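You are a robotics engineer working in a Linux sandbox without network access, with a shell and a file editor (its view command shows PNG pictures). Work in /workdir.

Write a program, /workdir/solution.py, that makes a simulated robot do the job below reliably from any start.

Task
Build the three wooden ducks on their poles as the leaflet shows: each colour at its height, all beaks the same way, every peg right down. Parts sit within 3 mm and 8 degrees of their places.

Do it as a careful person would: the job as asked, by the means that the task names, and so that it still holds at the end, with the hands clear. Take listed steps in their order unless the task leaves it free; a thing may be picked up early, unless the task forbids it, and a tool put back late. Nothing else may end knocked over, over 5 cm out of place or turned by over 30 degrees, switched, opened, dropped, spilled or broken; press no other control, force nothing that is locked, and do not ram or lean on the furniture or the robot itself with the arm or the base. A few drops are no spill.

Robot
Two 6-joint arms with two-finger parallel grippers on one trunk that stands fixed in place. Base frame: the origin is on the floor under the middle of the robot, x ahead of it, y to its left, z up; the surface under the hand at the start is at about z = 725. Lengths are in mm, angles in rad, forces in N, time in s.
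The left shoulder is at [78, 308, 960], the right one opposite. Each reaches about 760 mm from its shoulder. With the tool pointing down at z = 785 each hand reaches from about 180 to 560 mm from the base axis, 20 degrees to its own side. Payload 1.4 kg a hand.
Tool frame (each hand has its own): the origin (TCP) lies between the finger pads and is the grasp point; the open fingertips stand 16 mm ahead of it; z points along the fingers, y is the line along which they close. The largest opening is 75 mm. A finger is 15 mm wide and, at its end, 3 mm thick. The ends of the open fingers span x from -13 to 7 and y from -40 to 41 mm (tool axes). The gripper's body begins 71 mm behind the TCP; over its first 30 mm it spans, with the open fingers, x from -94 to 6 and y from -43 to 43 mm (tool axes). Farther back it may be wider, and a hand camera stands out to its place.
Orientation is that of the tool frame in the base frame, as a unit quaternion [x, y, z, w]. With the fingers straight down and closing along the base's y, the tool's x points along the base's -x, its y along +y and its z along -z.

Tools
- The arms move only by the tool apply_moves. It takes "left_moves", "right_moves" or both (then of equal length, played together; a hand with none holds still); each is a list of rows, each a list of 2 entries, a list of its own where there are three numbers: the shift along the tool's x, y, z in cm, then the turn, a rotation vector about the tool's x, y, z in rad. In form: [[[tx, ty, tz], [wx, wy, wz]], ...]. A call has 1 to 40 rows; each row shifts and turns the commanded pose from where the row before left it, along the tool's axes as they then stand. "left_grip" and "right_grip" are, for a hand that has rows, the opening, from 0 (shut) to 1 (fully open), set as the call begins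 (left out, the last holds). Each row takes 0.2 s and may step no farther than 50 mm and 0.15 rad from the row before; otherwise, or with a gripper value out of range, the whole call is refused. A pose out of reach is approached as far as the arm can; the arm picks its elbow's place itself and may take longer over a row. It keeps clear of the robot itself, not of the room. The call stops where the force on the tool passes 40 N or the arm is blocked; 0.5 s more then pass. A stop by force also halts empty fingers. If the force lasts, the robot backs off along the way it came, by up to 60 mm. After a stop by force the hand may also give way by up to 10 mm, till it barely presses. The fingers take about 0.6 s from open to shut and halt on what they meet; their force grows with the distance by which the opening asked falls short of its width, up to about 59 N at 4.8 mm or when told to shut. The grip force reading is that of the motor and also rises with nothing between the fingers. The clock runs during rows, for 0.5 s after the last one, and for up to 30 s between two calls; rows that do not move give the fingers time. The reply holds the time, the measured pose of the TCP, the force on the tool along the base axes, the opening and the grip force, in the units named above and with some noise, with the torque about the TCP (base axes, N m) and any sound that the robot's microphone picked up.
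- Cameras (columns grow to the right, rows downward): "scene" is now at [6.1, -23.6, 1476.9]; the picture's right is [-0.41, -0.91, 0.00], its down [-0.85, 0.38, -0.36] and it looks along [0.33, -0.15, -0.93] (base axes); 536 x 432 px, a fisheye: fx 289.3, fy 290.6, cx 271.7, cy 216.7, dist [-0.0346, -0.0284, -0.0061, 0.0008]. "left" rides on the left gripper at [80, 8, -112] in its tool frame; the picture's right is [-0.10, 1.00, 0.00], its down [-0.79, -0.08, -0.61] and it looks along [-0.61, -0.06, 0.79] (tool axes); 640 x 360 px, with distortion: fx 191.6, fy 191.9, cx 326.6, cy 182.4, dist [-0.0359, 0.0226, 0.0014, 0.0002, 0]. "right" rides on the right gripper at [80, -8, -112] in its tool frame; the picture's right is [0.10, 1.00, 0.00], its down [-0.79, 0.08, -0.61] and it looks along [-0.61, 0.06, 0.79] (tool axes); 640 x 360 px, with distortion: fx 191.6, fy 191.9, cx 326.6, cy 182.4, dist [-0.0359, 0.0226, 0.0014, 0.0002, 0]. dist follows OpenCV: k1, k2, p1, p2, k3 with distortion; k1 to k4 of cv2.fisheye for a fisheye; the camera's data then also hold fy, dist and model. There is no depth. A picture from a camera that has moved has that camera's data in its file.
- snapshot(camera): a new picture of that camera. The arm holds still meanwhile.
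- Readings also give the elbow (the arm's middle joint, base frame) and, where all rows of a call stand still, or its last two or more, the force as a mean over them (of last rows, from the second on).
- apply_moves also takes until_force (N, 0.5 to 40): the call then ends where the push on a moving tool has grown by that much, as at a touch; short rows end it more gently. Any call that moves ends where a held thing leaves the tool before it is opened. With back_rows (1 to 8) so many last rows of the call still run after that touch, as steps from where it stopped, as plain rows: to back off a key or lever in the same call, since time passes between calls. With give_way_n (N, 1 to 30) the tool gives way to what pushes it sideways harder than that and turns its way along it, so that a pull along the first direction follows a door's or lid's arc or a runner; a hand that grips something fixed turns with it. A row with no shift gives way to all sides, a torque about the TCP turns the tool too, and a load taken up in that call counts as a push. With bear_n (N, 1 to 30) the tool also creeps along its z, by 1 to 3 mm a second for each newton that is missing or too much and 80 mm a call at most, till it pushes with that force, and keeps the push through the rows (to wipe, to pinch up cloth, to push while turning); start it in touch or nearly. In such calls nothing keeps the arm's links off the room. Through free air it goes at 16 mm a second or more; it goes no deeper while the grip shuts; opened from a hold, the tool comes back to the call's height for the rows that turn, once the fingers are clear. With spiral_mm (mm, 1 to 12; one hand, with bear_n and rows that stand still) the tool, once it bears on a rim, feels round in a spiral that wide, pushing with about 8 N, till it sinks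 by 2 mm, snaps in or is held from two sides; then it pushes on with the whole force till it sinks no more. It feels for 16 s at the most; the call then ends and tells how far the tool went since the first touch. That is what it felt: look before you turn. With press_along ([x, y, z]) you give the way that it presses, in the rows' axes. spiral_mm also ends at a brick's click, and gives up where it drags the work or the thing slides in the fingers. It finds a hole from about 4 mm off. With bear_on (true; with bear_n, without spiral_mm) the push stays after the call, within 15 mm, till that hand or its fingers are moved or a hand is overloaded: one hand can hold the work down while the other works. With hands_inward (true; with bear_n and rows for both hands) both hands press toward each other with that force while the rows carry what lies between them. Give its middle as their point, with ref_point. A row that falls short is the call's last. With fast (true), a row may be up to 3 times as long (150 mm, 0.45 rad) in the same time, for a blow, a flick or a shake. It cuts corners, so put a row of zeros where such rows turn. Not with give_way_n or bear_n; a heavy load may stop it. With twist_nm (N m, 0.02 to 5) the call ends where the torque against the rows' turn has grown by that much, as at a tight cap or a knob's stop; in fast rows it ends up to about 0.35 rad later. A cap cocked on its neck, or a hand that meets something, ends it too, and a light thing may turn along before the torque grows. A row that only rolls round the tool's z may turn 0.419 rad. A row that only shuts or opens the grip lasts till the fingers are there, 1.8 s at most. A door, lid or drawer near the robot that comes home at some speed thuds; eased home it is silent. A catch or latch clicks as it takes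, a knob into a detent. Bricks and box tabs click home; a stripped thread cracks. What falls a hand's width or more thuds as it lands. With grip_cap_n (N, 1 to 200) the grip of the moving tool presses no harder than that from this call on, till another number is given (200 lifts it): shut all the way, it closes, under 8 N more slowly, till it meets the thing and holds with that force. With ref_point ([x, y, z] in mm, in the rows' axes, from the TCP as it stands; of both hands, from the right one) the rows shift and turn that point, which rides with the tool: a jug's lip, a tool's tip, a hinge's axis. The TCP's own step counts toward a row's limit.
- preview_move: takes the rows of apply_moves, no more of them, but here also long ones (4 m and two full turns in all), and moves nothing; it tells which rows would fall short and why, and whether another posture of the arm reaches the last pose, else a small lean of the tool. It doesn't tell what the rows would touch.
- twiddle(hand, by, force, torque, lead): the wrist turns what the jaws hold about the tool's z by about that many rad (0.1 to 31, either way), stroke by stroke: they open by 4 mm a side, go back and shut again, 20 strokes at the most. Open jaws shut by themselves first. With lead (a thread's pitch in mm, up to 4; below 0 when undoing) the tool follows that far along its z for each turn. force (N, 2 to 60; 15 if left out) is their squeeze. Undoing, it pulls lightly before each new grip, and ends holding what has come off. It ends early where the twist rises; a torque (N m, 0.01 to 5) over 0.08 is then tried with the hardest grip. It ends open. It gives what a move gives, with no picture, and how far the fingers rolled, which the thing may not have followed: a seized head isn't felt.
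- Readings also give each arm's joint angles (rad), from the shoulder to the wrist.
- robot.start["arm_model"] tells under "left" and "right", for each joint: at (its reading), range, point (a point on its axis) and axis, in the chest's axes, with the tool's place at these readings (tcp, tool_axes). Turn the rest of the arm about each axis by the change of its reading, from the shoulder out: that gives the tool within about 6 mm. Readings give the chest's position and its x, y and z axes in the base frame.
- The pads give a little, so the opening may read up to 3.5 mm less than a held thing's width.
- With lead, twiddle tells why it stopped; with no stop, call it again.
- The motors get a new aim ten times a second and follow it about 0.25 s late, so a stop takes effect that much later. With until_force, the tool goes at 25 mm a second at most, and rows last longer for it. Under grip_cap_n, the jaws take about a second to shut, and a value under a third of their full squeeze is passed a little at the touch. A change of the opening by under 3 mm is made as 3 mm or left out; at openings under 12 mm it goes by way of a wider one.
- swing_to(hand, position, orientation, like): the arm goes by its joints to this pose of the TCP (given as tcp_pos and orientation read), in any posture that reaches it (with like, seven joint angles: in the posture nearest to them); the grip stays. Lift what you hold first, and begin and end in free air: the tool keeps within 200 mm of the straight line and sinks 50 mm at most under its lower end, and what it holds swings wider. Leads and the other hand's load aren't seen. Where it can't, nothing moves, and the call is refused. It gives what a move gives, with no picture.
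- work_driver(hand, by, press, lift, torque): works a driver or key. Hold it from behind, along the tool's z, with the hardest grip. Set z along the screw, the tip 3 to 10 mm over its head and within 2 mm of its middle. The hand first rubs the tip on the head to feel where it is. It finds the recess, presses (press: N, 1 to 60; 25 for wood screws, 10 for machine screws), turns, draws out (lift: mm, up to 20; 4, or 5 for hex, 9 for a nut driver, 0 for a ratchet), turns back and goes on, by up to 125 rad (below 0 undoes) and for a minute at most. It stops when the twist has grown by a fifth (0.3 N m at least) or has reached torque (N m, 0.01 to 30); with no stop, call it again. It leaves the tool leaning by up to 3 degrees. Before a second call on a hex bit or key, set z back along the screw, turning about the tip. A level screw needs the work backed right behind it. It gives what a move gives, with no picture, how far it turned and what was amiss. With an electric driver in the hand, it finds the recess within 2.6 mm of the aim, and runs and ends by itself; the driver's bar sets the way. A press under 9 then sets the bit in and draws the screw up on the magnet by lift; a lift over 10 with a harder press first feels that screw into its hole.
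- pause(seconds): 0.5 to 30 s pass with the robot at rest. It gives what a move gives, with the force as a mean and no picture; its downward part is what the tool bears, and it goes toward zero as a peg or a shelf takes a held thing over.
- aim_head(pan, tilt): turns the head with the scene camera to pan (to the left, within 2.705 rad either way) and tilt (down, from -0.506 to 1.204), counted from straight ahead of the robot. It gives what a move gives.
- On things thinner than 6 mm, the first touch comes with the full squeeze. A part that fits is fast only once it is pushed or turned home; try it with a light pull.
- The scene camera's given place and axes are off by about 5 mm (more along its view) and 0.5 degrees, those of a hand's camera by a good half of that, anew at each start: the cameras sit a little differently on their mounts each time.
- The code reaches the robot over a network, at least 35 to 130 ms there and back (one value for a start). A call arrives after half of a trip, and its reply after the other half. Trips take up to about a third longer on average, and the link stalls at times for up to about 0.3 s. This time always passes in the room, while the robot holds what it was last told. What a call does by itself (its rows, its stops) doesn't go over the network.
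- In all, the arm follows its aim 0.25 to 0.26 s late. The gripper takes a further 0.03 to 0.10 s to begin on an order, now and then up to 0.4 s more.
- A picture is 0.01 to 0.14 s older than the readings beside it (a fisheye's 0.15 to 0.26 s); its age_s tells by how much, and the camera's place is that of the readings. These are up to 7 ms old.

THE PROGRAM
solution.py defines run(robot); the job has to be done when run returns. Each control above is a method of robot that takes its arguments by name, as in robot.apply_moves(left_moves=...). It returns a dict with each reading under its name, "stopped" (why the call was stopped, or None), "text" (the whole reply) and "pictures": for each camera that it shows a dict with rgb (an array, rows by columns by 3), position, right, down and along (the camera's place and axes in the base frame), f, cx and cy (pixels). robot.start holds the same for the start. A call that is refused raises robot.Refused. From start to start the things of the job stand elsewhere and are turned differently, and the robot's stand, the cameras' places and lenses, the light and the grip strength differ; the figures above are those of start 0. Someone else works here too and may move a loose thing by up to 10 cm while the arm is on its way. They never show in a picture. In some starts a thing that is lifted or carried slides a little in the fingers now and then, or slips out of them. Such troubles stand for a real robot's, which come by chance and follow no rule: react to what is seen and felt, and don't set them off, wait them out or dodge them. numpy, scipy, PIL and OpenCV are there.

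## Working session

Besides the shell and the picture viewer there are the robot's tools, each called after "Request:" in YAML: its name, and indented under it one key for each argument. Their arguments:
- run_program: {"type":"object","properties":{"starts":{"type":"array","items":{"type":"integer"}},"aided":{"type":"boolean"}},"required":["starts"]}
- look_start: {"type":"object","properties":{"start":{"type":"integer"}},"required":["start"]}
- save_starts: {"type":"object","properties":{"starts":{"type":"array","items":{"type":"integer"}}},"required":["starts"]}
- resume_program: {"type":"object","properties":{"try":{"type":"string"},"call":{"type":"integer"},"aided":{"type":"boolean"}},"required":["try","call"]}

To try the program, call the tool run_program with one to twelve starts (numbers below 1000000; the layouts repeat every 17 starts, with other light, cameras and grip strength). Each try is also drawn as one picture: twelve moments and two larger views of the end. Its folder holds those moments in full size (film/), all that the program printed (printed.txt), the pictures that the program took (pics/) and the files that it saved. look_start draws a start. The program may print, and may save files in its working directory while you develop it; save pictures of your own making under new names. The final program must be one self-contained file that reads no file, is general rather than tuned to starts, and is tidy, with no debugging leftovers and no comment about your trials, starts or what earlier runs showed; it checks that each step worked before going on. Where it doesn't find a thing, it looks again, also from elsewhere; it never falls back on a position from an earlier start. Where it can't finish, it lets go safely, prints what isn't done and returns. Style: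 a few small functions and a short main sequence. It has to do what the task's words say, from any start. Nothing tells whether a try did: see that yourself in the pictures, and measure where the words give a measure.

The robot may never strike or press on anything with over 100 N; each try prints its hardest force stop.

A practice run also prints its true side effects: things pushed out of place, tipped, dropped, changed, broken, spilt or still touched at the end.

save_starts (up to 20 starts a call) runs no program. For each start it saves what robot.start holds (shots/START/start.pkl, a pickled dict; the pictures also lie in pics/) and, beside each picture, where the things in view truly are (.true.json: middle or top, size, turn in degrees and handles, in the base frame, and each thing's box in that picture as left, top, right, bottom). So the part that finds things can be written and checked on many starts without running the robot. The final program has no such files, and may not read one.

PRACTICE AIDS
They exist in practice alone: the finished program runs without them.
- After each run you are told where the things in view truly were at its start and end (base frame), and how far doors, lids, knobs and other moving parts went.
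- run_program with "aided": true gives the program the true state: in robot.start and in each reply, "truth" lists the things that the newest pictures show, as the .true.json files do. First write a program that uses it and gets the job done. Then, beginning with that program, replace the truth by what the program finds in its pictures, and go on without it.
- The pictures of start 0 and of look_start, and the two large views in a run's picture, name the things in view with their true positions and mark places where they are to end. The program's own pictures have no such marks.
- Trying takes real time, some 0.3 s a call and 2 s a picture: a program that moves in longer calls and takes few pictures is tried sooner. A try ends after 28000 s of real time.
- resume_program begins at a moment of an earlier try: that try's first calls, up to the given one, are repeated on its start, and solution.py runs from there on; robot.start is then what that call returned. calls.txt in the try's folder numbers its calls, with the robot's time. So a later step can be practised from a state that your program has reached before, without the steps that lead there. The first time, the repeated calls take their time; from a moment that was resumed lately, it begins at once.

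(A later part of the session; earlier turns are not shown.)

View /workdir/v/a.png

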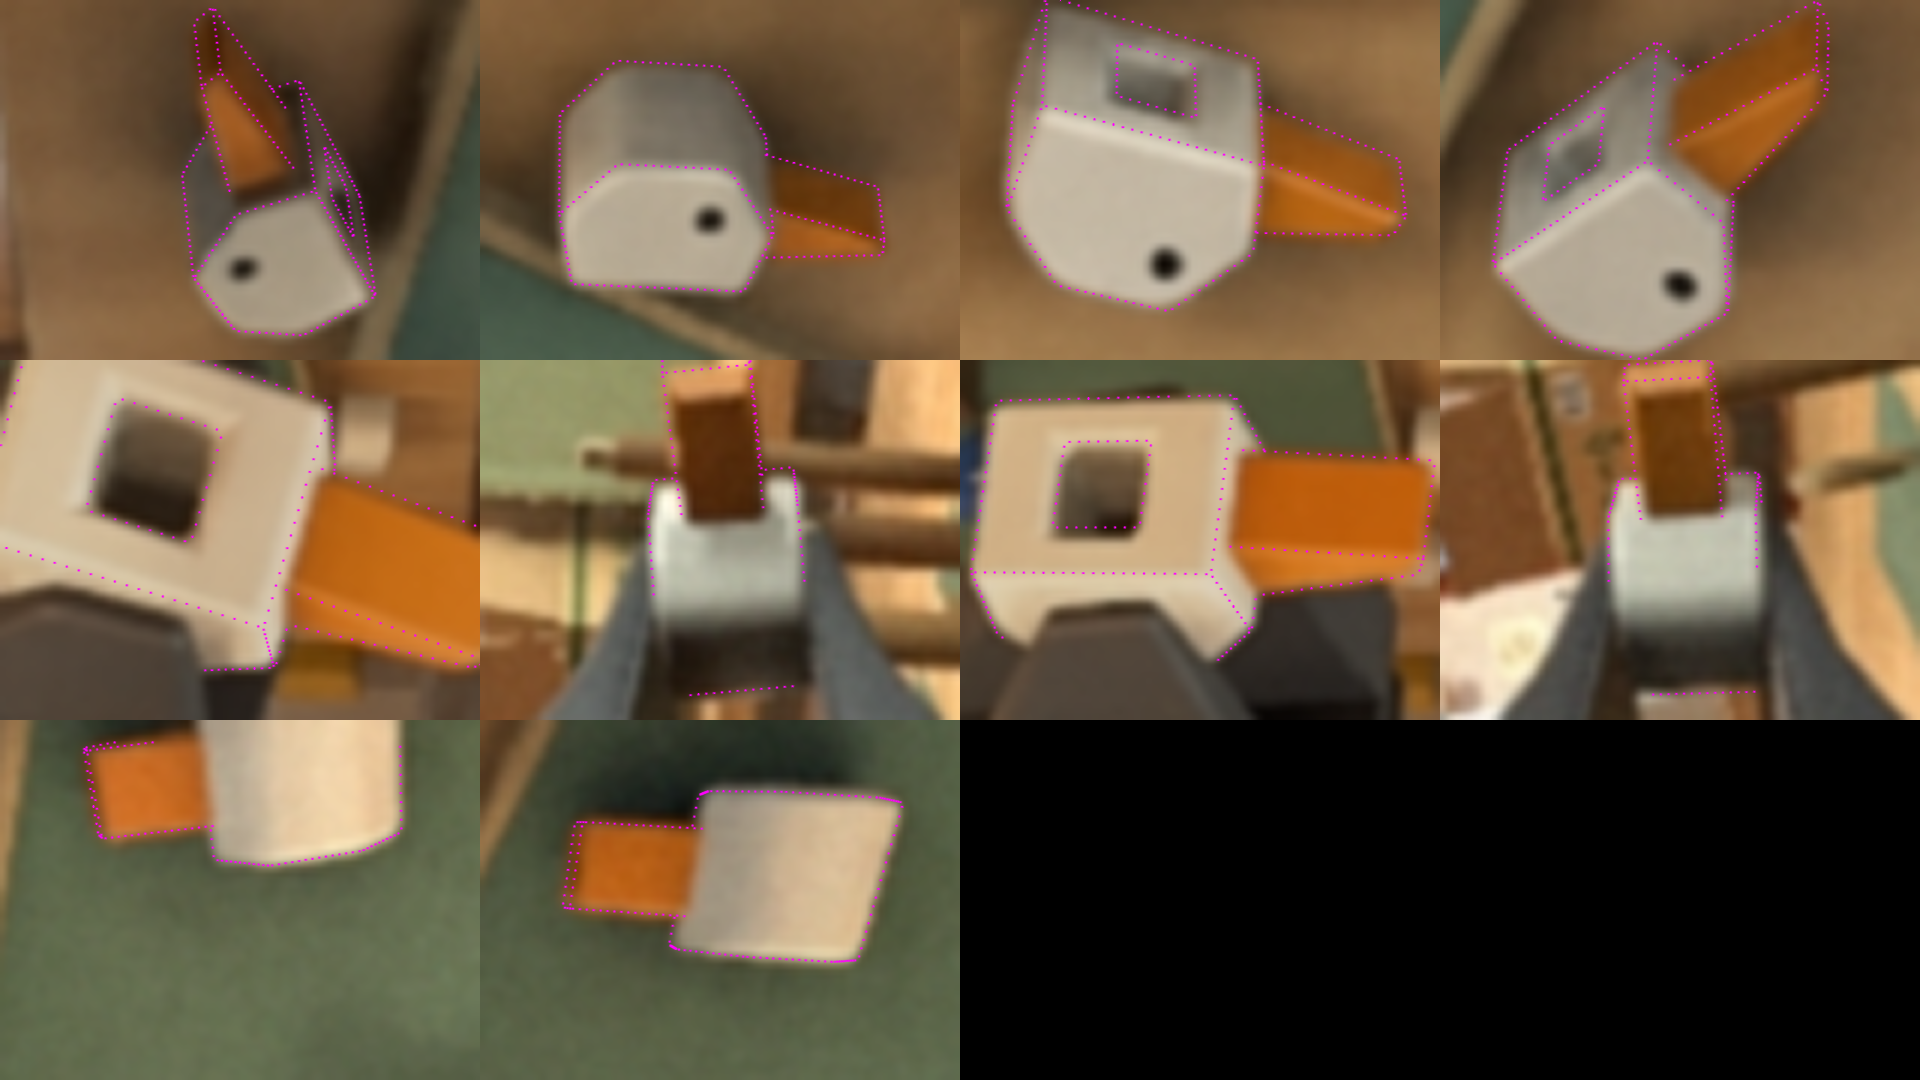

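```bash
cd /workdir; ls; wc -l src/*.py *.py; cat src/a_geom.py src/b_shapes.py
```

```text
__pycache__
ba.py
calib.pkl
cams.pkl
dev.py
exp.py
kin.py
layouts.py
lib.py
masks.pkl
old
ov.py
pics
plot.py
poses.pkl
reach.py
runs
shots
show.py
solution.py
src
start0
t13.py
t14.py
t15.py
t16.py
t17.py
t3.py
t5.py
t6.py
t7.py
t8.py
v
views8.pkl
vis.py
  120 src/a_geom.py
  112 src/b_shapes.py
  119 src/c_view.py
   85 src/d_map.py
  103 src/e_arm.py
   51 src/f_room.py
   31 ba.py
   48 dev.py
   78 exp.py
   45 kin.py
   11 layouts.py
   14 lib.py
    8 ov.py
   19 plot.py
   11 reach.py
   15 show.py
    8 solution.py
   26 t13.py
   34 t14.py
   24 t15.py
   44 t16.py
   22 t17.py
   41 t3.py
   26 t5.py
   33 t6.py
   32 t7.py
   41 t8.py
  124 vis.py
 1325 total
import itertools

import cv2
import numpy as np
from scipy.linalg import block_diag
from scipy.spatial import ConvexHull
from scipy.spatial.transform import Rotation

# ---------------------------------------------------------------- rigid motions (mm, rad)

X, Y, Z = np.eye(3)


def unit(v):
    return v / (np.linalg.norm(v, axis=-1, keepdims=True) + 1e-12)


def shift(x, y=None, z=None):
    """The pose that shifts by a vector (or by many vectors)."""
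    p = np.asarray(x if y is None else (x, y, z), float)
    pose = np.tile(np.eye(4), p.shape[:-1] + (1, 1))
    pose[..., :3, 3] = p
    return pose


def turn(axis, angle=1.0):
    """The pose that turns about an axis by an angle (or by many angles)."""
    vector = np.asarray(angle, float)[..., None] * np.asarray(axis, float)
    pose = np.tile(np.eye(4), vector.shape[:-1] + (1, 1))
    pose[..., :3, :3] = Rotation.from_rotvec(vector.reshape(-1, 3)).as_matrix().reshape(vector.shape + (3,))
    return pose


def inverse(pose):
    return np.linalg.inv(pose)


def apply(pose, points):
    return np.asarray(points, float) @ np.swapaxes(pose[..., :3, :3], -1, -2) + (
        pose[:3, 3] if pose.ndim == 2 else pose[..., None, :3, 3])


def step_pose(step):
    """The pose of a small step: three shifts, then a rotation vector."""
    return shift(step[:3]) @ turn(step[3:])


def step_between(a, b):
    d = inverse(a) @ b
    return np.r_[d[:3, 3], Rotation.from_matrix(d[:3, :3]).as_rotvec()]


def adjoint(pose):
    """Carries a small step from a pose's own axes to those of its parent."""
    r = pose[:3, :3]
    return np.block([[r, np.cross(pose[:3, 3], r.T).T], [np.zeros((3, 3)), r]])


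def heading(pose):
    return np.arctan2(pose[1, 0], pose[0, 0])


# ---------------------------------------------------------------- the arms' kinematics

JOINT_LOW = np.array([-2.583, -1.536, 0.035, -1.536, 0.035, -2.059])
JOINT_HIGH = np.array([3.019, 2.059, 3.054, 1.536, 3.107, 2.059])
POINT_DOWN = np.diag([-1.0, 1, -1, 1])
WRIST_IN_TOOL = np.array([-44, 0, -166.3])


def shoulder(side):
    return np.array([60.0, 300 * side, 960])


def link_frames(side, q):
    """The frames of the six joints and of the tool; side is 1 for the left arm, -1 for the right."""
    q = np.moveaxis(np.asarray(q, float), -1, 0)
    links = [shift(shoulder(side)) @ turn(Z, -side * q[0]),
             shift(20, 0, 0) @ turn(Y, q[1]),
             shift(0, 0, 264) @ turn(Y, q[2] - np.pi / 2),
             shift(245, 0, 60) @ turn(Y, q[3] - np.pi / 2),
             shift(0, 0, -74) @ turn(X, side * (q[4] - np.pi / 2)),
             turn(Z, side * q[5]),
             POINT_DOWN @ shift(-WRIST_IN_TOOL)]
    return list(itertools.accumulate(links, np.matmul))


def tool_pose(side, q):
    return link_frames(side, q)[-1]


def joint_jacobian(side, q):
    """The tool's step, in the base's axes and about its origin, for a turn of each joint."""
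    frames = link_frames(side, q)
    axes = [f[:3, :3] @ a for f, a in zip(frames, (-side * Z, Y, Y, Y, side * X, side * Z))]
    return np.array([np.r_[np.cross(f[:3, 3], a), a] for f, a in zip(frames, axes)]).T


def solve_joints(side, pose):
    """Joint angles for tool poses, and the room left to the nearest limit (below 0: out of reach)."""
    wrist = pose[..., :3, :3] @ WRIST_IN_TOOL + pose[..., :3, 3] - shoulder(side)
    bearing = np.arctan2(wrist[..., 1], wrist[..., 0])
    a = turn(Z, -bearing) @ pose @ POINT_DOWN
    pitch = np.arctan2(a[..., 0, 2], a[..., 2, 2])
    out = np.hypot(wrist[..., 0], wrist[..., 1]) - 20 + 74 * np.sin(pitch)
    up = wrist[..., 2] + 74 * np.cos(pitch)
    upper, fore, span = 264, np.hypot(245, 60), np.hypot(out, up)
    bend = np.arccos(np.clip((span ** 2 - upper ** 2 - fore ** 2) / (2 * upper * fore), -1, 1))
    lift = np.arctan2(out, up) - np.arctan2(fore * np.sin(bend), upper + fore * np.cos(bend))
    elbow = bend + np.arctan2(60, 245)
    q = np.stack([-side * bearing, lift, elbow, (pitch - lift - elbow + 2 * np.pi) % (2 * np.pi) - np.pi,
                  np.pi / 2 - side * np.arcsin(np.clip(a[..., 1, 2], -1, 1)),
                  side * np.arctan2(a[..., 1, 0], a[..., 1, 1])], -1)
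    room = np.minimum(q - JOINT_LOW, JOINT_HIGH - q).min(-1)
    return q, np.minimum(room, (upper + fore - span) / 100)


def leaning(yaw, lean):
    """The tool pointing down, leant forward and then turned about the vertical."""
    return turn(Z, yaw) @ turn(Y, -np.asarray(lean)) @ POINT_DOWN

# ---------------------------------------------------------------- shapes

class Shape:
    """A solid made of convex pieces, with points along every edge that a picture can show."""

    def __init__(self, pieces, marks=(), spacing=1.5, rounding=0.0):
        self.pieces, self.rounding = [np.asarray(p, float) for p in pieces], rounding
        hulls = [ConvexHull(p) for p in self.pieces]
        self.planes = [np.unique(h.equations.round(6), axis=0) for h in hulls]
        edges = [(*h.points[np.intersect1d(h.simplices[i], h.simplices[j])], h.equations[i, :3], h.equations[j, :3])
                 for h in hulls for i, near in enumerate(h.neighbors) for j in near[near > i]
                 if h.equations[i, :3] @ h.equations[j, :3] < 0.9999]
        edges += [(a, b, normal, normal) for loop, normal in marks for a, b in zip(loop, np.roll(loop, -1, 0))]
        rows = []
        for a, b, n1, n2 in edges:
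            count = max(1, round(np.linalg.norm(b - a) / spacing))
            rows += [(a + (b - a) * (k + 0.5) / count, (b - a) / count, n1, n2) for k in range(count)]
        point, along, n1, n2 = np.moveaxis(np.array(rows), 1, 0)
        bend = (n1 * n2).sum(1)
        beyond = [point + 0.05 * a - 0.02 * unit(b - bend[:, None] * a) for a, b in ((n1, n2), (n2, n1))]
        real = (self.distance(beyond[0]) > 0) & (self.distance(beyond[1]) > 0)
        self.point, self.along, self.n1, self.n2 = point[real], along[real], n1[real], n2[real]
        self.sharp = ((bend < 0.6) | (bend > 0.99999))[real]
        self.corners = np.vstack(self.pieces)
        self.low, self.high = self.corners.min(0), self.corners.max(0)
        self.centre = (self.low + self.high) / 2
        self.radius = np.linalg.norm(self.corners - self.centre, axis=1).max()

    def distance(self, points):
        """A lower bound of the points' distance from the solid; below 0 inside it."""
        return np.min([(points @ p[:, :3].T + p[:, 3]).max(-1) for p in self.planes], 0)

    def hides(self, points, eye, grow=-0.05):
        """Which points the solid hides from an eye."""
        hidden = np.zeros(len(points), bool)
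        sight = eye - points
        t = np.clip(((self.centre - points) * sight).sum(1) / (sight * sight).sum(1), 0, 1)
        near = np.linalg.norm(points + sight * t[:, None] - self.centre, axis=1) < self.radius + 2 * abs(grow)
        for planes in self.planes if near.any() else ():
            a = points[near] @ planes[:, :3].T + planes[:, 3] - grow
            b = planes[:, :3] @ eye + planes[:, 3] - grow
            t = a / np.where(a == b, 1e-9, a - b)
            enters = np.where(a > 0, np.where(b > 0, 2, t), 0).max(1)
            leaves = np.where(b > 0, np.where(a > 0, -1, t), 1).min(1)
            hidden[near] |= enters < leaves
        return hidden

    def edges_seen(self, eye):
        """The edge points that an eye sees: their numbers, their places and which lie on the outline."""
        front1, front2 = (((eye - self.point) * n).sum(1) > 0 for n in (self.n1, self.n2))
        index = np.flatnonzero((front1 != front2) | (front1 & self.sharp))
        index = index[~self.hides(self.point[index], eye)]
        rim, n1, n2, point = (front1 != front2)[index], self.n1[index], self.n2[index], self.point[index]
        grazing = np.cross(self.along[index], eye - point)
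        bulge = unit(np.where(rim[:, None], grazing * (grazing * (n1 + n2)).sum(1, keepdims=True), n1 + n2))
        return index, point + self.rounding * (bulge - (n1 + n2) / np.maximum(1 + (n1 * n2).sum(1), 0.7)[:, None]), rim


def box(xs, ys, zs):
    return np.array(list(itertools.product(xs, ys, zs)), float)


def slab(profile, width):
    return np.array([(x, y, z) for x, z in profile for y in (-width / 2, width / 2)], float)


def square(x, y, z, width):
    return np.array([(-1, -1, 0), (1, -1, 0), (1, 1, 0), (-1, 1, 0)]) * width / 2 + (x, y, z)


def rod_shape(diameter, length):
    """A round rod with a chamfered square peg at either end."""
    half, angles = length / 2, np.arange(24) * np.pi / 12
    shaft = [(diameter / 2 * np.cos(a), diameter / 2 * np.sin(a), z) for a in angles for z in (PEG - half, half - PEG)]
    pegs = [np.vstack([square(0, 0, end * (half - PEG - 1), PEG_WIDTH), square(0, 0, end * (half - CHAMFER), PEG_WIDTH),
                       square(0, 0, end * half, PEG_WIDTH - 2 * CHAMFER)]) for end in (-1, 1)]
    return Shape([shaft] + pegs)


def finger_shape(side):
    """A finger whose pad lies in the plane y = 0."""
    shape = Shape([[(x, side * y, z) for z, xs, ys in pair for x in xs for y in ys]
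                   for pair in zip(FINGER_SECTIONS, FINGER_SECTIONS[1:])])
    shape.sharp[:] = False
    return shape


# ---------------------------------------------------------------- the kit and the gripper

TABLE_Z, FELT_Z = 725.0, 734.0
PEG, PEG_WIDTH, CHAMFER, HOLE_WIDTH = 12.0, 8.0, 1.0, 8.7
STAND_HEIGHT, RACK_HEIGHT = 30.0, 14.0
STAND_HOLES, RACK_HOLES = (-97.2, 0.0, 97.2), (-60.0, 0.0, 60.0)
NECK_SEAT = (27.0, 0.0, 22.0)

FELT = Shape([box((-141, 141), (-406, 406), (-0.03, 0))], spacing=5)
STAND = Shape([box((-45, 45), (-145, 145), (0, STAND_HEIGHT))],
              [(square(0, y, STAND_HEIGHT, HOLE_WIDTH), Z) for y in STAND_HOLES], spacing=3)
RACK = Shape([box((-18, 18), (-85, 85), (0, RACK_HEIGHT))], spacing=3)
NECK = rod_shape(14, 56)
BODY = Shape([slab([(-15, 0), (35, 0), (41.5, 5), (43, 11), (42.5, 17), (36.5, 22), (-10, 22), (-31, 10)], 22),
              slab([(-15, 0), (-10, 22), (-25, 23.5), (-31, 10)], 22),
              slab([(-31, 10), (-25, 23.5), (-43.5, 32.5)], 22)],
             [(square(*NECK_SEAT, HOLE_WIDTH), Z)])
HEAD = Shape([slab([(-11.5, 0), (11.5, 0), (13, 9), (6, 19.5), (-5.5, 19.5), (-13, 9)], 18),
              slab([(10, 2), (30, 4), (30, 5), (10, 10)], 10)])

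FINGER_SECTIONS = [(15.1, (-5.3, 6.5), (0, 2.8)), (-11.5, (-28, 6.4), (0.6, 7.7)), (-42, (-49.5, 6.4), (1, 20.4)),
                   (-53, (-63, 7), (1.5, 23.8))]
FINGERS = {side: finger_shape(side) for side in (-1, 1)}
PALM = Shape([box((-94, 8), (-62, 62), (-70, -52)), box((-94, 8), (-43, 43), (-170, -70))], spacing=50)
```

```bash
cd /workdir; cat src/c_view.py src/d_map.py
```

```text
# ---------------------------------------------------------------- pictures

def ramp(value, low, high):
    return np.clip((value - low) / (high - low), 0, 1)


class View:
    """A picture with its lens; pose is where the camera is believed to stand."""

    def __init__(self, picture):
        self.image = cv2.GaussianBlur(np.asarray(picture["rgb"], np.float32), (0, 0), 0.6)
        self.pose = shift(picture["position"])
        self.pose[:3, :3] = Rotation.from_matrix(np.array([picture[k] for k in ("right", "down", "along")]).T).as_matrix()
        self.focal, self.middle = np.array([picture["f"], picture["fy"]]), np.array([picture["cx"], picture["cy"]])
        self.dist, self.fisheye = np.array(picture["dist"], float), picture["model"] == "fisheye"
        red, green, blue = np.moveaxis(cv2.GaussianBlur(self.image, (0, 0), 0.6), -1, 0)
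        self.green = np.clip(np.minimum(green - red, 1.5 * (green - blue)) / (green + red + 15), -0.12, 0.06)

    def project(self, points, pose=np.eye(4)):
        """The pixels of points that are given in a pose's frame; those behind the camera fall outside."""
        p, k = apply(inverse(self.pose) @ pose, points), self.dist
        x, y = (p[..., i] / np.maximum(p[..., 2], 1e-3) for i in (0, 1))
        r2 = x * x + y * y + 1e-12
        if self.fisheye:
            t = np.arctan(np.sqrt(r2))
            gain = t * (1 + t ** 2 * (k[0] + t ** 2 * (k[1] + t ** 2 * (k[2] + t ** 2 * k[3])))) / np.sqrt(r2)
            return np.stack([x * gain, y * gain], -1) * self.focal + self.middle
        r2 = np.minimum(r2, 20)
        gain = 1 + r2 * (k[0] + r2 * (k[1] + r2 * k[4])) + 2 * k[2] * y + 2 * k[3] * x
        return np.stack([x * gain + k[3] * r2, y * gain + k[2] * r2], -1) * self.focal + self.middle

    def shows(self, pixels, border=3):
        return ((pixels > border) & (pixels < np.array(self.image.shape[1::-1]) - 1 - border)).all(-1)

    @staticmethod
    def sample(image, pixels):
        flat = np.clip(pixels, -10, 1000).astype(np.float32).reshape(-1, 2)
        grid = np.pad(flat, ((0, 1024 - len(flat) % 1024), (0, 0))).reshape(-1, 1024, 2)
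        values = cv2.remap(image, grid, None, cv2.INTER_LINEAR, borderMode=cv2.BORDER_REPLICATE)
        return values.reshape(grid.size // 2, -1)[:len(flat)].reshape(pixels.shape[:-1] + image.shape[2:])

    def clear(self, points, blockers):
        """Which points of the room lie in the picture and behind none of the (shape, pose, margin) blockers."""
        clear = self.shows(self.project(points))
        for shape, pose, margin in blockers:
            if clear.any():
                into = inverse(pose)
                clear[clear] = ~shape.hides(apply(into, points[clear]), apply(into, self.pose[:3, 3]), margin)
        return clear

    def find_edges(self, pixels, normals, reach):
        """How far along each normal the likeliest edge lies, and how distinct it is (0 to 1)."""
        steps = np.arange(-np.ceil(2 * reach.max()) - 2, np.ceil(2 * reach.max()) + 2.1) / 2
        line = pixels[:, None] + steps[:, None] * normals[:, None]
        beside = 0.8 * normals[:, None, ::-1] * (-1, 1)
        profile = sum(self.sample(self.image, line + k * beside) for k in (-1, 0, 1)) / 3
        slope, steps = np.linalg.norm(profile[:, 2:] - profile[:, :-2], axis=2), steps[2:-2]
        before, here, after = slope[:, :-2], slope[:, 1:-1], slope[:, 2:]
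        near = (abs(steps) <= reach[:, None] + 0.25) * np.exp(-(steps / reach[:, None]) ** 2)
        merit = ((here >= after) & (here > before)) * np.sqrt(here) * near
        best = np.arange(len(pixels)), merit.argmax(1)
        a, b, c = before[best], here[best], after[best]
        offset = steps[best[1]] + np.clip((a - c) / np.minimum(a - 2 * b + c, -1e-6), -1, 1) / 4
        return offset, (merit[best] > 0) * ramp(b, 2.5, 12.5)

    def find_felt_edges(self, pixels, normals, reach, inward):
        """The same for edges that have the felt on one side; inward is 1 where it lies against the normal."""
        steps = np.arange(-np.ceil(reach.max()) - 3, np.ceil(reach.max()) + 3.1)
        green = self.sample(self.green, pixels[:, None] + inward * steps[:, None] * normals[:, None])
        fall = ramp(np.minimum(green[:, :-6], green[:, 1:-5]), -0.01, 0.02) * (green[:, 2:-4] - green[:, 4:-2])
        best = (fall * np.exp(-0.5 * (steps[3:-3] / reach[:, None]) ** 2)).argmax(1)
        return inward * steps[3:-3][best], ramp(fall[np.arange(len(best)), best], 0.02, 0.06)


class Outline:
    """The edges of a shape that a view should show, matched with those that it does show."""

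    def __init__(self, view, shape, pose, blockers):
        self.view, self.shape = view, shape
        index, point, rim = shape.edges_seen(apply(inverse(pose), view.pose[:3, 3]))
        clear = view.clear(apply(pose, shape.point[index]), blockers)
        self.index, self.point, self.rim = index[clear], point[clear], rim[clear]

    def match(self, pose, doubt, by_felt=False):
        """Seeks each edge as far off as the doubt (the covariance of the pose's step) lets it lie."""
        shape, index = self.shape, self.index
        along = shape.along[index]
        probes = [0 * X, X, Y, Z, along, shape.n1[index] + shape.n2[index]]
        pixels, *moves = self.view.project(np.array([self.point + 0.01 * p for p in probes]), pose)
        *by_axis, tangent, outward = [(m - pixels) * 100 for m in moves]
        normals = unit(tangent[:, ::-1] * (-1, 1))
        normals *= np.where((normals * outward).sum(1) < 0, -1, 1)[:, None]
        pull = np.array([(m * normals).sum(1) for m in by_axis]).T
        self.rows = np.c_[pull, np.cross(self.point, pull)]
        self.reach = np.clip(1.3 + 2.5 * np.sqrt(abs((self.rows @ doubt) * self.rows).sum(1)), 0, 30)
        self.length = np.minimum(np.linalg.norm(tangent, axis=1) / 1.5, 1)
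        if by_felt:
            self.offset, found = self.view.find_felt_edges(pixels, normals, self.reach + 2, 1 if shape is FELT else -1)
            self.found = found * self.rim
        else:
            self.offset, self.found = self.view.find_edges(pixels, normals, self.reach)

    def score(self):
        """The share of the edges that the picture shows in their places, the outline counting most."""
        weight = self.length * np.where(self.rim, 1, 0.3)
        return (weight * self.found * ramp(abs(self.offset), 1.1, 0.6)).sum() / (weight.sum() + 2)

    def equations(self, step=np.zeros(6)):
        """Six equations of unit noise for the pose's step, with outliers and the picture's biases left out."""
        noise = 0.35 + 0.25 * (self.reach - 1.3)
        miss = self.offset - self.rows @ step
        weight = self.found * self.length / (1 + (miss / (1.2 * noise)) ** 2) ** 2 / noise ** 2
        table = np.c_[self.rows, self.offset, self.rows, self.rim]
        normal = table.T @ (table * weight[:, None])
        bias = np.r_[[0.12] * 3, [0.12 / self.shape.radius + 0.0005] * 3, 0.25]
        normal = normal[:7, :7] - normal[:7, 7:] @ np.linalg.solve(normal[7:, 7:] + np.diag(bias ** -2), normal[7:, :7])
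        root = np.linalg.cholesky(normal[:6, :6] + 1e-5 * np.eye(6))
        return root.T, np.linalg.solve(root, normal[:6, 6])

# ---------------------------------------------------------------- what is known about the room

class Thing:
    """A rigid thing whose pose is given in the frame of its parent: the room, an arm or another thing."""

    def __init__(self, name, shape, pose=None, parent=None):
        self.name, self.shape, self.pose, self.parent, self.slot = name, shape, pose, parent, None

    def correct(self, step):
        self.pose = self.pose @ step_pose(step)

    def locate(self, size):
        """Its pose in the room, and how that follows from the filter's state."""
        pose, follows = self.parent.locate(size) if self.parent else (np.eye(4), np.zeros((6, size)))
        pose = pose @ self.pose
        if self.slot:
            follows[:, self.slot] += adjoint(pose)
        return pose, follows

    def where(self):
        return self.parent.where() @ self.pose if self.parent else self.pose


class Belief:
    """A Kalman filter over the poses of the things and the errors of the arms and their cameras."""

    def __init__(self):
        self.cov, self.members = np.zeros((0, 0)), []

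    def reset(self, member, spread):
        """Enters a member, or forgets what ties it to the others."""
        if member.slot is None:
            member.slot = slice(len(self.cov), len(self.cov) + len(spread))
            self.cov = block_diag(self.cov, np.eye(len(spread)))
            self.members.append(member)
        self.cov[member.slot], self.cov[:, member.slot] = 0, 0
        self.loosen(member, spread)

    def loosen(self, member, spread):
        self.cov[member.slot, member.slot] += np.diag(np.square(spread))

    def fade(self, index, keep, spread):
        """Lets passing errors lose their memory."""
        self.cov[index] *= keep
        self.cov[:, index] *= keep
        self.cov[index, index] += (1 - keep ** 2) * spread ** 2

    def correct(self, change):
        for member in self.members:
            if member.pose is not None:
                member.correct(change[member.slot])

    def seen_from(self, camera, thing):
        """A thing's pose, and how its step as seen from a camera follows from the state."""
        pose, follows = thing.locate(len(self.cov))
        return pose, adjoint(inverse(pose)) @ (follows - camera.locate(len(self.cov))[1])

    def absorb(self, view, camera, things, blockers, by_felt=False):
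        """Fits the state to the edges of a picture; gives each thing's score where enough of it is in view."""
        total, scores, trusted = np.zeros(len(self.cov)), {}, list(things)
        for stage, share in enumerate((1, 0.4, 0.15, 0.05, 0.01, 0, 0, 0)):
            view.pose = camera.where()
            if stage in (0, 2, 5):
                solids = blockers()
                outlines = {t: Outline(view, t.shape, t.where(), [s[1:] for s in solids if s[0] is not t]) for t in things}
            links = {t: self.seen_from(camera, t) for t in things if len(outlines[t].index) > 8}
            for thing, (pose, link) in links.items():
                outlines[thing].match(pose, share * link @ self.cov @ link.T, by_felt)
            if stage >= 5 and not by_felt:
                scores = {t: outlines[t].score() for t in links if outlines[t].length.sum() > 15}
                trusted = [t for t in trusted if scores.get(t, 0) > 0.4]
            used = [(outlines[t], links[t][1]) for t in trusted if t in links]
            change = np.zeros(len(total))
            for _ in range(3):
                parts = [(outline.equations(link @ change), link) for outline, link in used]
                rows = np.vstack([a @ link for (a, _), link in parts] + [0 * total])
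                gain = np.linalg.solve(rows @ self.cov @ rows.T + np.eye(len(rows)), rows @ self.cov).T
                change = gain @ (np.concatenate([b for (_, b), _ in parts] + [[0]]) + rows @ total) - total
            self.correct(change)
            total += change
        view.pose = camera.where()
        self.cov -= (0.97 if by_felt else 1) * gain @ rows @ self.cov
        self.cov = (self.cov + self.cov.T) / 2
        return scores
```

```bash
cd /workdir; cat src/e_arm.py src/f_room.py lib.py exp.py solution.py
```

```text
# ---------------------------------------------------------------- the arms

JOINT_PLAY = np.array([2.5, 2, 2, 3, 3, 3]) / 1000
JOINT_DRAG = np.array([4.5, 12.5, 8, 5, 9, 8]) / 1000


class Arm:
    """An arm with its gripper and camera. errors: joint zeros, passing joint errors and the shoulder's step."""

    def __init__(self, robot, belief, name, side):
        self.robot, self.belief, self.name, self.side = robot, belief, name, side
        self.errors, self.slot, self.joints, self.load = np.zeros(18), None, None, None
        self.fingers = [Thing("finger", FINGERS[s], parent=self) for s in (-1, 1)]
        self.palm = Thing("palm", PALM, np.eye(4), self)
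        belief.reset(self, np.r_[[0.04] * 6, JOINT_PLAY, [8] * 3, [0.015] * 3])
        self.read(robot.start)
        self.aim = self.joints
        self.camera = Thing("camera", None, inverse(self.pose) @ View(robot.start["pictures"][name]).pose, self)
        belief.reset(self.camera, [2.2, 2.2, 4, 0.005, 0.005, 0.005])

    def read(self, reply):
        self.pose = shift(reply[self.name + "_tcp_pos"])
        self.pose[:3, :3] = Rotation.from_quat(reply[self.name + "_orientation"]).as_matrix()
        self.width, self.force = reply[self.name + "_width"], np.array(reply[self.name + "_ft_force"])
        for finger, side in zip(self.fingers, (-1, 1)):
            finger.pose = shift(0, side * self.width / 2, 0)
        before, self.joints = self.joints, solve_joints(self.side, self.pose)[0]
        if before is not None:
            keep = 0.97 * np.exp(-2 * np.linalg.norm(self.joints - before))
            self.errors[6:12] *= keep
            for j in range(6):
                self.belief.fade(self.slot.start + 6 + j, keep, JOINT_PLAY[j])

    def correct(self, change):
        self.errors += change

    def mounting(self):
        return shift(shoulder(self.side)) @ step_pose(self.errors[12:]) @ shift(-shoulder(self.side))

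    def true_joints(self):
        return self.joints + self.errors[:6] + self.errors[6:12]

    def where(self):
        """The tool's true pose."""
        return self.mounting() @ tool_pose(self.side, self.true_joints())

    def locate(self, size):
        by_joint = adjoint(self.mounting()) @ joint_jacobian(self.side, self.true_joints())
        follows = np.zeros((6, size))
        follows[:, self.slot] = np.c_[by_joint, by_joint, adjoint(shift(shoulder(self.side)))]
        return self.where(), follows

    def joints_for(self, pose):
        """The joint readings at which the tool truly has a pose, and the room left to the nearest limit."""
        q, room = solve_joints(self.side, inverse(self.mounting()) @ pose)
        q = q - self.errors[:6] - self.errors[6:12]
        return q, np.minimum(room, np.minimum(q - JOINT_LOW, JOINT_HIGH - q).min(-1))

    def swing(self, joints):
        """Goes through free air to joint angles and so makes the robot's aim known."""
        pose = tool_pose(self.side, joints)
        self.read(self.robot.swing_to(hand=self.name, position=pose[:3, 3].tolist(),
                                      orientation=Rotation.from_matrix(pose[:3, :3]).as_quat().tolist()))
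        self.aim = joints

    def play(self, path, opening=None, **options):
        """Sends the aim through joint angles, in as many rows as that takes."""
        aims = [self.aim]
        for joints in path:
            joints = np.clip(joints, JOINT_LOW + 0.005, JOINT_HIGH - 0.005)
            for count in itertools.count(1):
                leg = np.linspace(aims[-1], joints, count + 1)
                poses = tool_pose(self.side, leg)
                steps = np.array([step_between(a, b) for a, b in zip(poses, poses[1:])]).reshape(-1, 2, 3)
                if (np.linalg.norm(steps, axis=2) < (40, 0.13)).all():
                    break
            aims += list(leg[1:])
        poses = tool_pose(self.side, aims)
        rows = [(step_between(a, b).reshape(2, 3) * [[0.1], [1]]).tolist() for a, b in zip(poses, poses[1:])]
        if opening is not None:
            options[self.name + "_grip"] = float(np.clip(opening / 75, 0, 1))
        for first in range(0, len(rows), 40):
            self.reply = self.robot.apply_moves(**{self.name + "_moves": rows[first:first + 40]}, **options)
            self.read(self.reply)
        self.aim = aims[-1]

    def glide(self, pose, pace=4.0, rest=1):
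        """Goes straight to a true pose, pace mm a row, with the aim led by what friction holds back."""
        start = self.where()
        step = step_between(start, pose)
        count = int(np.ceil(max(np.linalg.norm(step[:3]), 150 * np.linalg.norm(step[3:]), 1) / pace))
        path = self.joints_for(np.array([start @ step_pose(step * k / count) for k in range(count + 1)]))[0]
        lead = JOINT_DRAG * np.clip((path[-1] - path[0]) / 0.004, -1, 1)
        self.play(list(path[1:] + lead) + [path[-1] + lead] * rest)

    def grip(self, opening, **options):
        self.play([self.aim] * 3, opening, **options)

    def photograph(self):
        view = View(self.robot.snapshot(camera=self.name)["pictures"][self.name])
        view.pose = self.camera.where()
        return view

# ---------------------------------------------------------------- keeping clear

def hand_balls(side, opening):
    """Balls (x, y, z, radius) that cover the gripper and its camera, in the tool's frame."""
    heights, backs, thicknesses = np.array([(-z, xs[0], ys[1]) for z, xs, ys in FINGER_SECTIONS] + [(62, -90, 24)]).T
    balls = []
    for z in (14, 10, 5, -1, -8, -16, -25, -35, -46, -58):
        back, r = np.interp(-z, heights, backs), np.interp(-z, heights, thicknesses) / 2
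        for x in np.linspace(back + r, 6.5 - r, 2 + int((6.5 - back) / (2.5 * r + 5))):
            balls += [(x, s * (opening / 2 + r), z, 1.15 * r) for s in (-1, 1)]
    balls += [(x, y, -76, 17) for x in (-80, -56, -32, -8) for y in (-30, -10, 10, 30)]
    balls += [(-44, 0, z, 35) for z in (-110, -140, -166)]
    return np.array(balls + [(x, 0, -125, 11) for x in (0, 18, 36, 54)] + [(83, 8 * side, -116, 21)])


def shape_balls(shape, pose):
    """Balls that cover a long shape, in the frame that its pose is given in."""
    size = shape.high - shape.low
    reach = np.eye(3)[size.argmax()] * (size.max() - size.min()) / 2
    middles = apply(pose, np.linspace(shape.centre - reach, shape.centre + reach, 2 + int(size.max() / 12)))
    return np.c_[middles, np.full(len(middles), np.median(size) / 2 + 1)]


def robot_balls(arm, joints, carried):
    """The middles (for each posture) and radii of balls that cover an arm with the balls that its tool carries."""
    frames = [arm.mounting() @ f for f in link_frames(arm.side, joints + arm.errors[:6])]
    elbow, knuckle, wrist = (frames[k][..., None, :3, 3] for k in (2, 3, 4))
    links = [elbow + (knuckle - elbow) * k / 5 for k in range(6)] + [(knuckle + wrist) / 2]
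    return np.concatenate([apply(frames[-1], carried[:, :3])] + links, -2), np.r_[carried[:, 3], [42] * len(links)]


class Obstacles:
    """The table and boxes round the things on it."""

    def __init__(self, things):
        self.boxes = [(inverse(t.where()), p.min(0), p.max(0), apply(t.where(), box(*zip(p.min(0), p.max(0)))))
                      for t in things for p in t.shape.pieces]

    def gap(self, middles, radii, enough=30):
        """The narrowest gap between the obstacles and each set of balls."""
        gaps = np.minimum(middles[..., 2] - TABLE_Z - radii, enough).reshape(-1)
        radii, flat = np.broadcast_to(radii, middles.shape[:-1]).reshape(-1), middles.reshape(-1, 3)
        lows, highs = flat - (radii + enough)[:, None], flat + (radii + enough)[:, None]
        for into, low, high, corners in self.boxes:
            near = np.flatnonzero(lows[:, 2] < corners[:, 2].max())
            near = near[((lows[near] < corners.max(0)) & (highs[near] > corners.min(0))).all(1)]
            local = apply(into, flat[near])
            outside = np.maximum(np.maximum(low - local, local - high), 0)
            gaps[near] = np.minimum(gaps[near], np.linalg.norm(outside, axis=1) - radii[near])
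        return gaps.reshape(middles.shape[:-1]).min(-1)
import glob,sys,pickle,builtins,os,time
sys.path.insert(0,'/workdir')
for f in sorted(glob.glob('/workdir/src/*.py')): exec(compile(open(f).read(),f,'exec'))
np.set_printoptions(precision=2,suppress=True,linewidth=190)
from plot import *
def log(*a): builtins.print(*a,file=open('log.txt','a'))
def draw(view,things,solids,sc=2,crop=None):
    x0,y0,x1,y1=crop or (0,0,view.image.shape[1],view.image.shape[0])
    im=cv2.resize(np.clip(view.image[y0:y1,x0:x1,::-1],0,255).astype(np.uint8),None,fx=sc,fy=sc,interpolation=cv2.INTER_CUBIC).copy()
    for t in things:
        o=Outline(view,t.shape,t.where(),[s[1:] for s in solids if s[0] is not t])
        for u in (view.project(o.point,t.where())-(x0,y0)+.5)*sc-.5: cv2.circle(im,tuple(np.round(u*16).astype(int)),9,(255,0,255) if t.name!='finger' else (0,255,255),-1,cv2.LINE_AA,4)
    return im
def load(run,i): return pickle.load(open(glob.glob(f'/workdir/runs/{run}*')[0]+f'/shot{i:03d}.pkl','rb'))
from lib import *
D=np.radians
class Rec:
    def __init__(s,r): s.r=r;s.start=r.start;s.Refused=r.Refused;s.last=dict(r.start);s.n=0;s.calls=0;s.truth=None
    def __getattr__(s,k):
        def f(**kw):
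            o=getattr(s.r,k)(**kw);s.calls+=1
            if o.get('stopped'): log('STOP',k,o['stopped'])
            if k=='snapshot':
                c=kw['camera'];p=dict(o['pictures'][c]);p['read']={k:v for k,v in s.last.items() if k not in('pictures','text')};p['cam']=c;p['truth']=s.truth=o.get('truth')
                pickle.dump(p,open(f'shot{s.n:03d}.pkl','wb'));s.n+=1
            else: s.last.update(o)
            return o
        return f
class W:
    def __init__(s,robot):
        s.r=robot;s.B=Belief();s.L=Arm(robot,s.B,'left',1);s.R=Arm(robot,s.B,'right',-1);s.arms=[s.L,s.R]
        for a in s.arms: a.swing(a.joints);a.play([s.park(a)])
        robot.aim_head(pan=0,tilt=1.1);robot.snapshot(camera='scene');s.tr=tr=robot.truth
        c=[t for t in tr if 'long pole' in t['name']][0]['centre'];x,y=s.x,s.y=c[0]+100,c[1]+340
        s.felt=Thing('felt',FELT,shift(x,y,734));s.stand=Thing('stand',STAND,shift(x+10,y,734));s.B.reset(s.stand,[1,1,.2,.001,.001,.005])
        s.racks=[Thing('rack',RACK,shift(x+dx,y-280,734)) for dx in(-100,-25)];s.parts=[]
        for t in tr:
            n=t['name'];M=shift(t['centre'])@turn(Z,D(t['yaw']+180))
            if 'pole' in n: sh=rod_shape(16,t['size'][2])
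            elif 'neck' in n: sh=NECK
            elif 'body' in n: sh=BODY;M=M@shift(0,0,-16.3)
            elif 'head' in n: sh=HEAD;M=M@shift(-8.5,0,-9.5)
            else: continue
            if t['tilt']: continue
            p=Thing(n,sh,M);s.B.reset(p,[1,1,.5,.003,.003,.02]);s.parts.append(p)
    def park(s,a): return solve_joints(a.side,shift(220,480*a.side,1000)@leaning(.5*a.side,0))[0]
    def get(s,n,k=0): return [p for p in s.parts if n in p.name][k]
    def solids(s): return [(t,t.shape,t.where(),-.05) for t in [s.stand]+s.racks+s.parts]+[(t,t.shape,t.where(),1.) for a in s.arms for t in a.fingers+[a.palm]]
    def look(s,a,fingers=False,show=None):
        v=a.photograph();fixed=[s.felt,s.stand]+s.racks;b=a.where()
        link=s.B.seen_from(a.camera,s.felt)[1]
        if np.diag(link@s.B.cov@link.T)[3:].max()>.012**2: s.B.absorb(v,a.camera,fixed,s.solids,True)
        th=fixed+s.parts+(a.fingers if fingers else []);sc=s.B.absorb(v,a.camera,th,s.solids)
        log('  shot',s.r.n-1,a.name,'tool moved',a.where()[:3,3]-b[:3,3],' '.join('%s %.2f'%(t.name[:8],k) for t,k in sc.items() if t in(show or []) or t is s.felt or t is s.stand or t.name=='finger'))
        cv2.imwrite(f'o{s.r.n-1:03d}.jpg',draw(v,th,s.solids()),[1,92]);return v
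    def go(s,a,P):
        q,room=a.joints_for(P);assert room>0,(P,q,room);a.play([q,q])
    def calib(s,a):
        for x,y,z,yaw,lean in((330,330,1000,-20,10),(380,150,960,-70,25),(330,200,950,40,5),(330,60,930,-15,35),(450,300,950,-100,20)):
            s.go(a,shift(x,y*a.side,z)@leaning(D(yaw)*a.side,D(lean)));s.look(a,True)
        log('mount',a.camera.pose[:3,3],a.errors[:6]*57)
    def attach(s,a,t):
        t.pose=inverse(a.where())@t.where();t.parent=a;log('held at',t.pose[:3,3],'w',a.width,a.reply[a.name+'_grasp_force']);s.B.reset(t,[1,1,.7,.02,.02,.02])
def armgap(a,qa,ca,b,qb,cb):
    m1,r1=robot_balls(a,qa,ca);m2,r2=robot_balls(b,qb,cb)
    return (np.linalg.norm(m1[...,:,None,:]-m2,axis=-1)-r1[:,None]-r2).min((-1,-2))
def pick(w,a,p,G,op,force=30):
    at=lambda:p.where()@G
    w.go(a,shift(0,0,110)@at());a.grip(op)
    a.glide(shift(0,0,50)@at(),15);w.look(a,show=[p]);a.glide(shift(0,0,22)@at());w.look(a,show=[p]);a.glide(at());w.look(a,show=[p])
    log('grasp err',step_between(at(),a.where()))
    a.grip(0,grip_cap_n=force);a.play([a.aim]*3);w.attach(a,p);w.look(a,show=[p])
    a.glide(shift(0,0,30)@a.where());w.look(a,show=[p]);log('rel',p.pose[:3,3]);a.glide(shift(0,0,90)@a.where(),15)
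def showoff(w,a,b,p,n,rng):
    qb=b.joints_for(shift(330,70*b.side,930)@leaning(D(-75)*b.side,D(65)))[0];b.play([qb,qb]);b.grip(75);w.look(b)
    ca=np.vstack([hand_balls(a.side,a.width),shape_balls(p.shape,p.pose)]);cb=hand_balls(b.side,75);ob=Obstacles([w.stand]+[t for t in w.parts if t is not p])
    k=0
    for it in range(20000):
        c=apply(b.where(),(rng.uniform(50,70),rng.uniform(-35,35),rng.uniform(-35,10)))
        P=shift(c)@leaning(rng.uniform(-2.2,2.2),rng.uniform(.2,2))@turn(Z,rng.uniform(-2,2))@shift(-apply(p.pose,p.shape.centre));q,room=a.joints_for(P)
        if room<.08 or armgap(a,q,ca,b,b.joints,cb)<14: continue
        for j in range(6):
            via=a.joints_for(shift(rng.uniform(-30,60),a.side*rng.uniform(20,90),rng.uniform(-20,40))@P) if j else (q,1)
            path=np.vstack([np.linspace(a.joints,via[0],25),np.linspace(via[0],q,12)])
            if via[1]>.05 and armgap(a,path,ca,b,b.joints,cb).min()>13 and ob.gap(*robot_balls(a,path,ca)).min()>15: break
        else: continue
        a.play([via[0],q,q]);w.look(a,show=[p]);w.look(b,show=[p]);w.shown.append((w.r.n-1,w.r.n-2,p.name,b.camera.where(),a.camera.where(),p.where(),[(t.shape,t.where(),1.) for x in w.arms for t in x.fingers+[x.palm]]));k+=1
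        if k==n: break
    pickle.dump([s[:6]+([(None if sh is PALM else (-1 if sh is FINGERS[-1] else 1),M) for sh,M,_ in s[6]],) for s in w.shown],open('shown.pkl','wb'))
    b.glide(b.where()@shift(0,0,-60),20);b.play([w.park(b)])
def putback(w,a,p,M):
    G=inverse(p.pose);w.go(a,shift(0,0,120)@M@G);a.glide(shift(0,0,20)@M@G,15);a.glide(shift(0,0,-2)@M@G);a.grip(45);p.pose=p.where();p.parent=None;a.glide(shift(0,0,90)@a.where(),15)
import sys;sys.path.insert(0,'/workdir')
from exp import *
def run(robot):
    r=Rec(robot);w=W(r);L,R=w.L,w.R;w.shown=[];rng=np.random.default_rng(0)
    w.calib(R);R.play([w.park(R)]);w.calib(L)
    p=w.get('yellow');M=p.where();pick(w,L,p,shift(-12,0,20)@leaning(np.pi,D(10)),45);showoff(w,L,R,p,12,rng);putback(w,L,p,M)
    p=[t for t in w.parts if 'head' in t.name and abs(t.pose[1,3]-173)<20][0];M=p.where();pick(w,L,p,shift(0,0,21)@leaning(np.pi,D(10)),45);showoff(w,L,R,p,12,rng);putback(w,L,p,M)
    p=[t for t in w.parts if 'neck' in t.name and abs(t.pose[1,3]+34)<20][0];M=p.where();pick(w,L,p,shift(0,0,8)@leaning(-heading(M)+D(-40),D(45)),36);showoff(w,L,R,p,12,rng)
```

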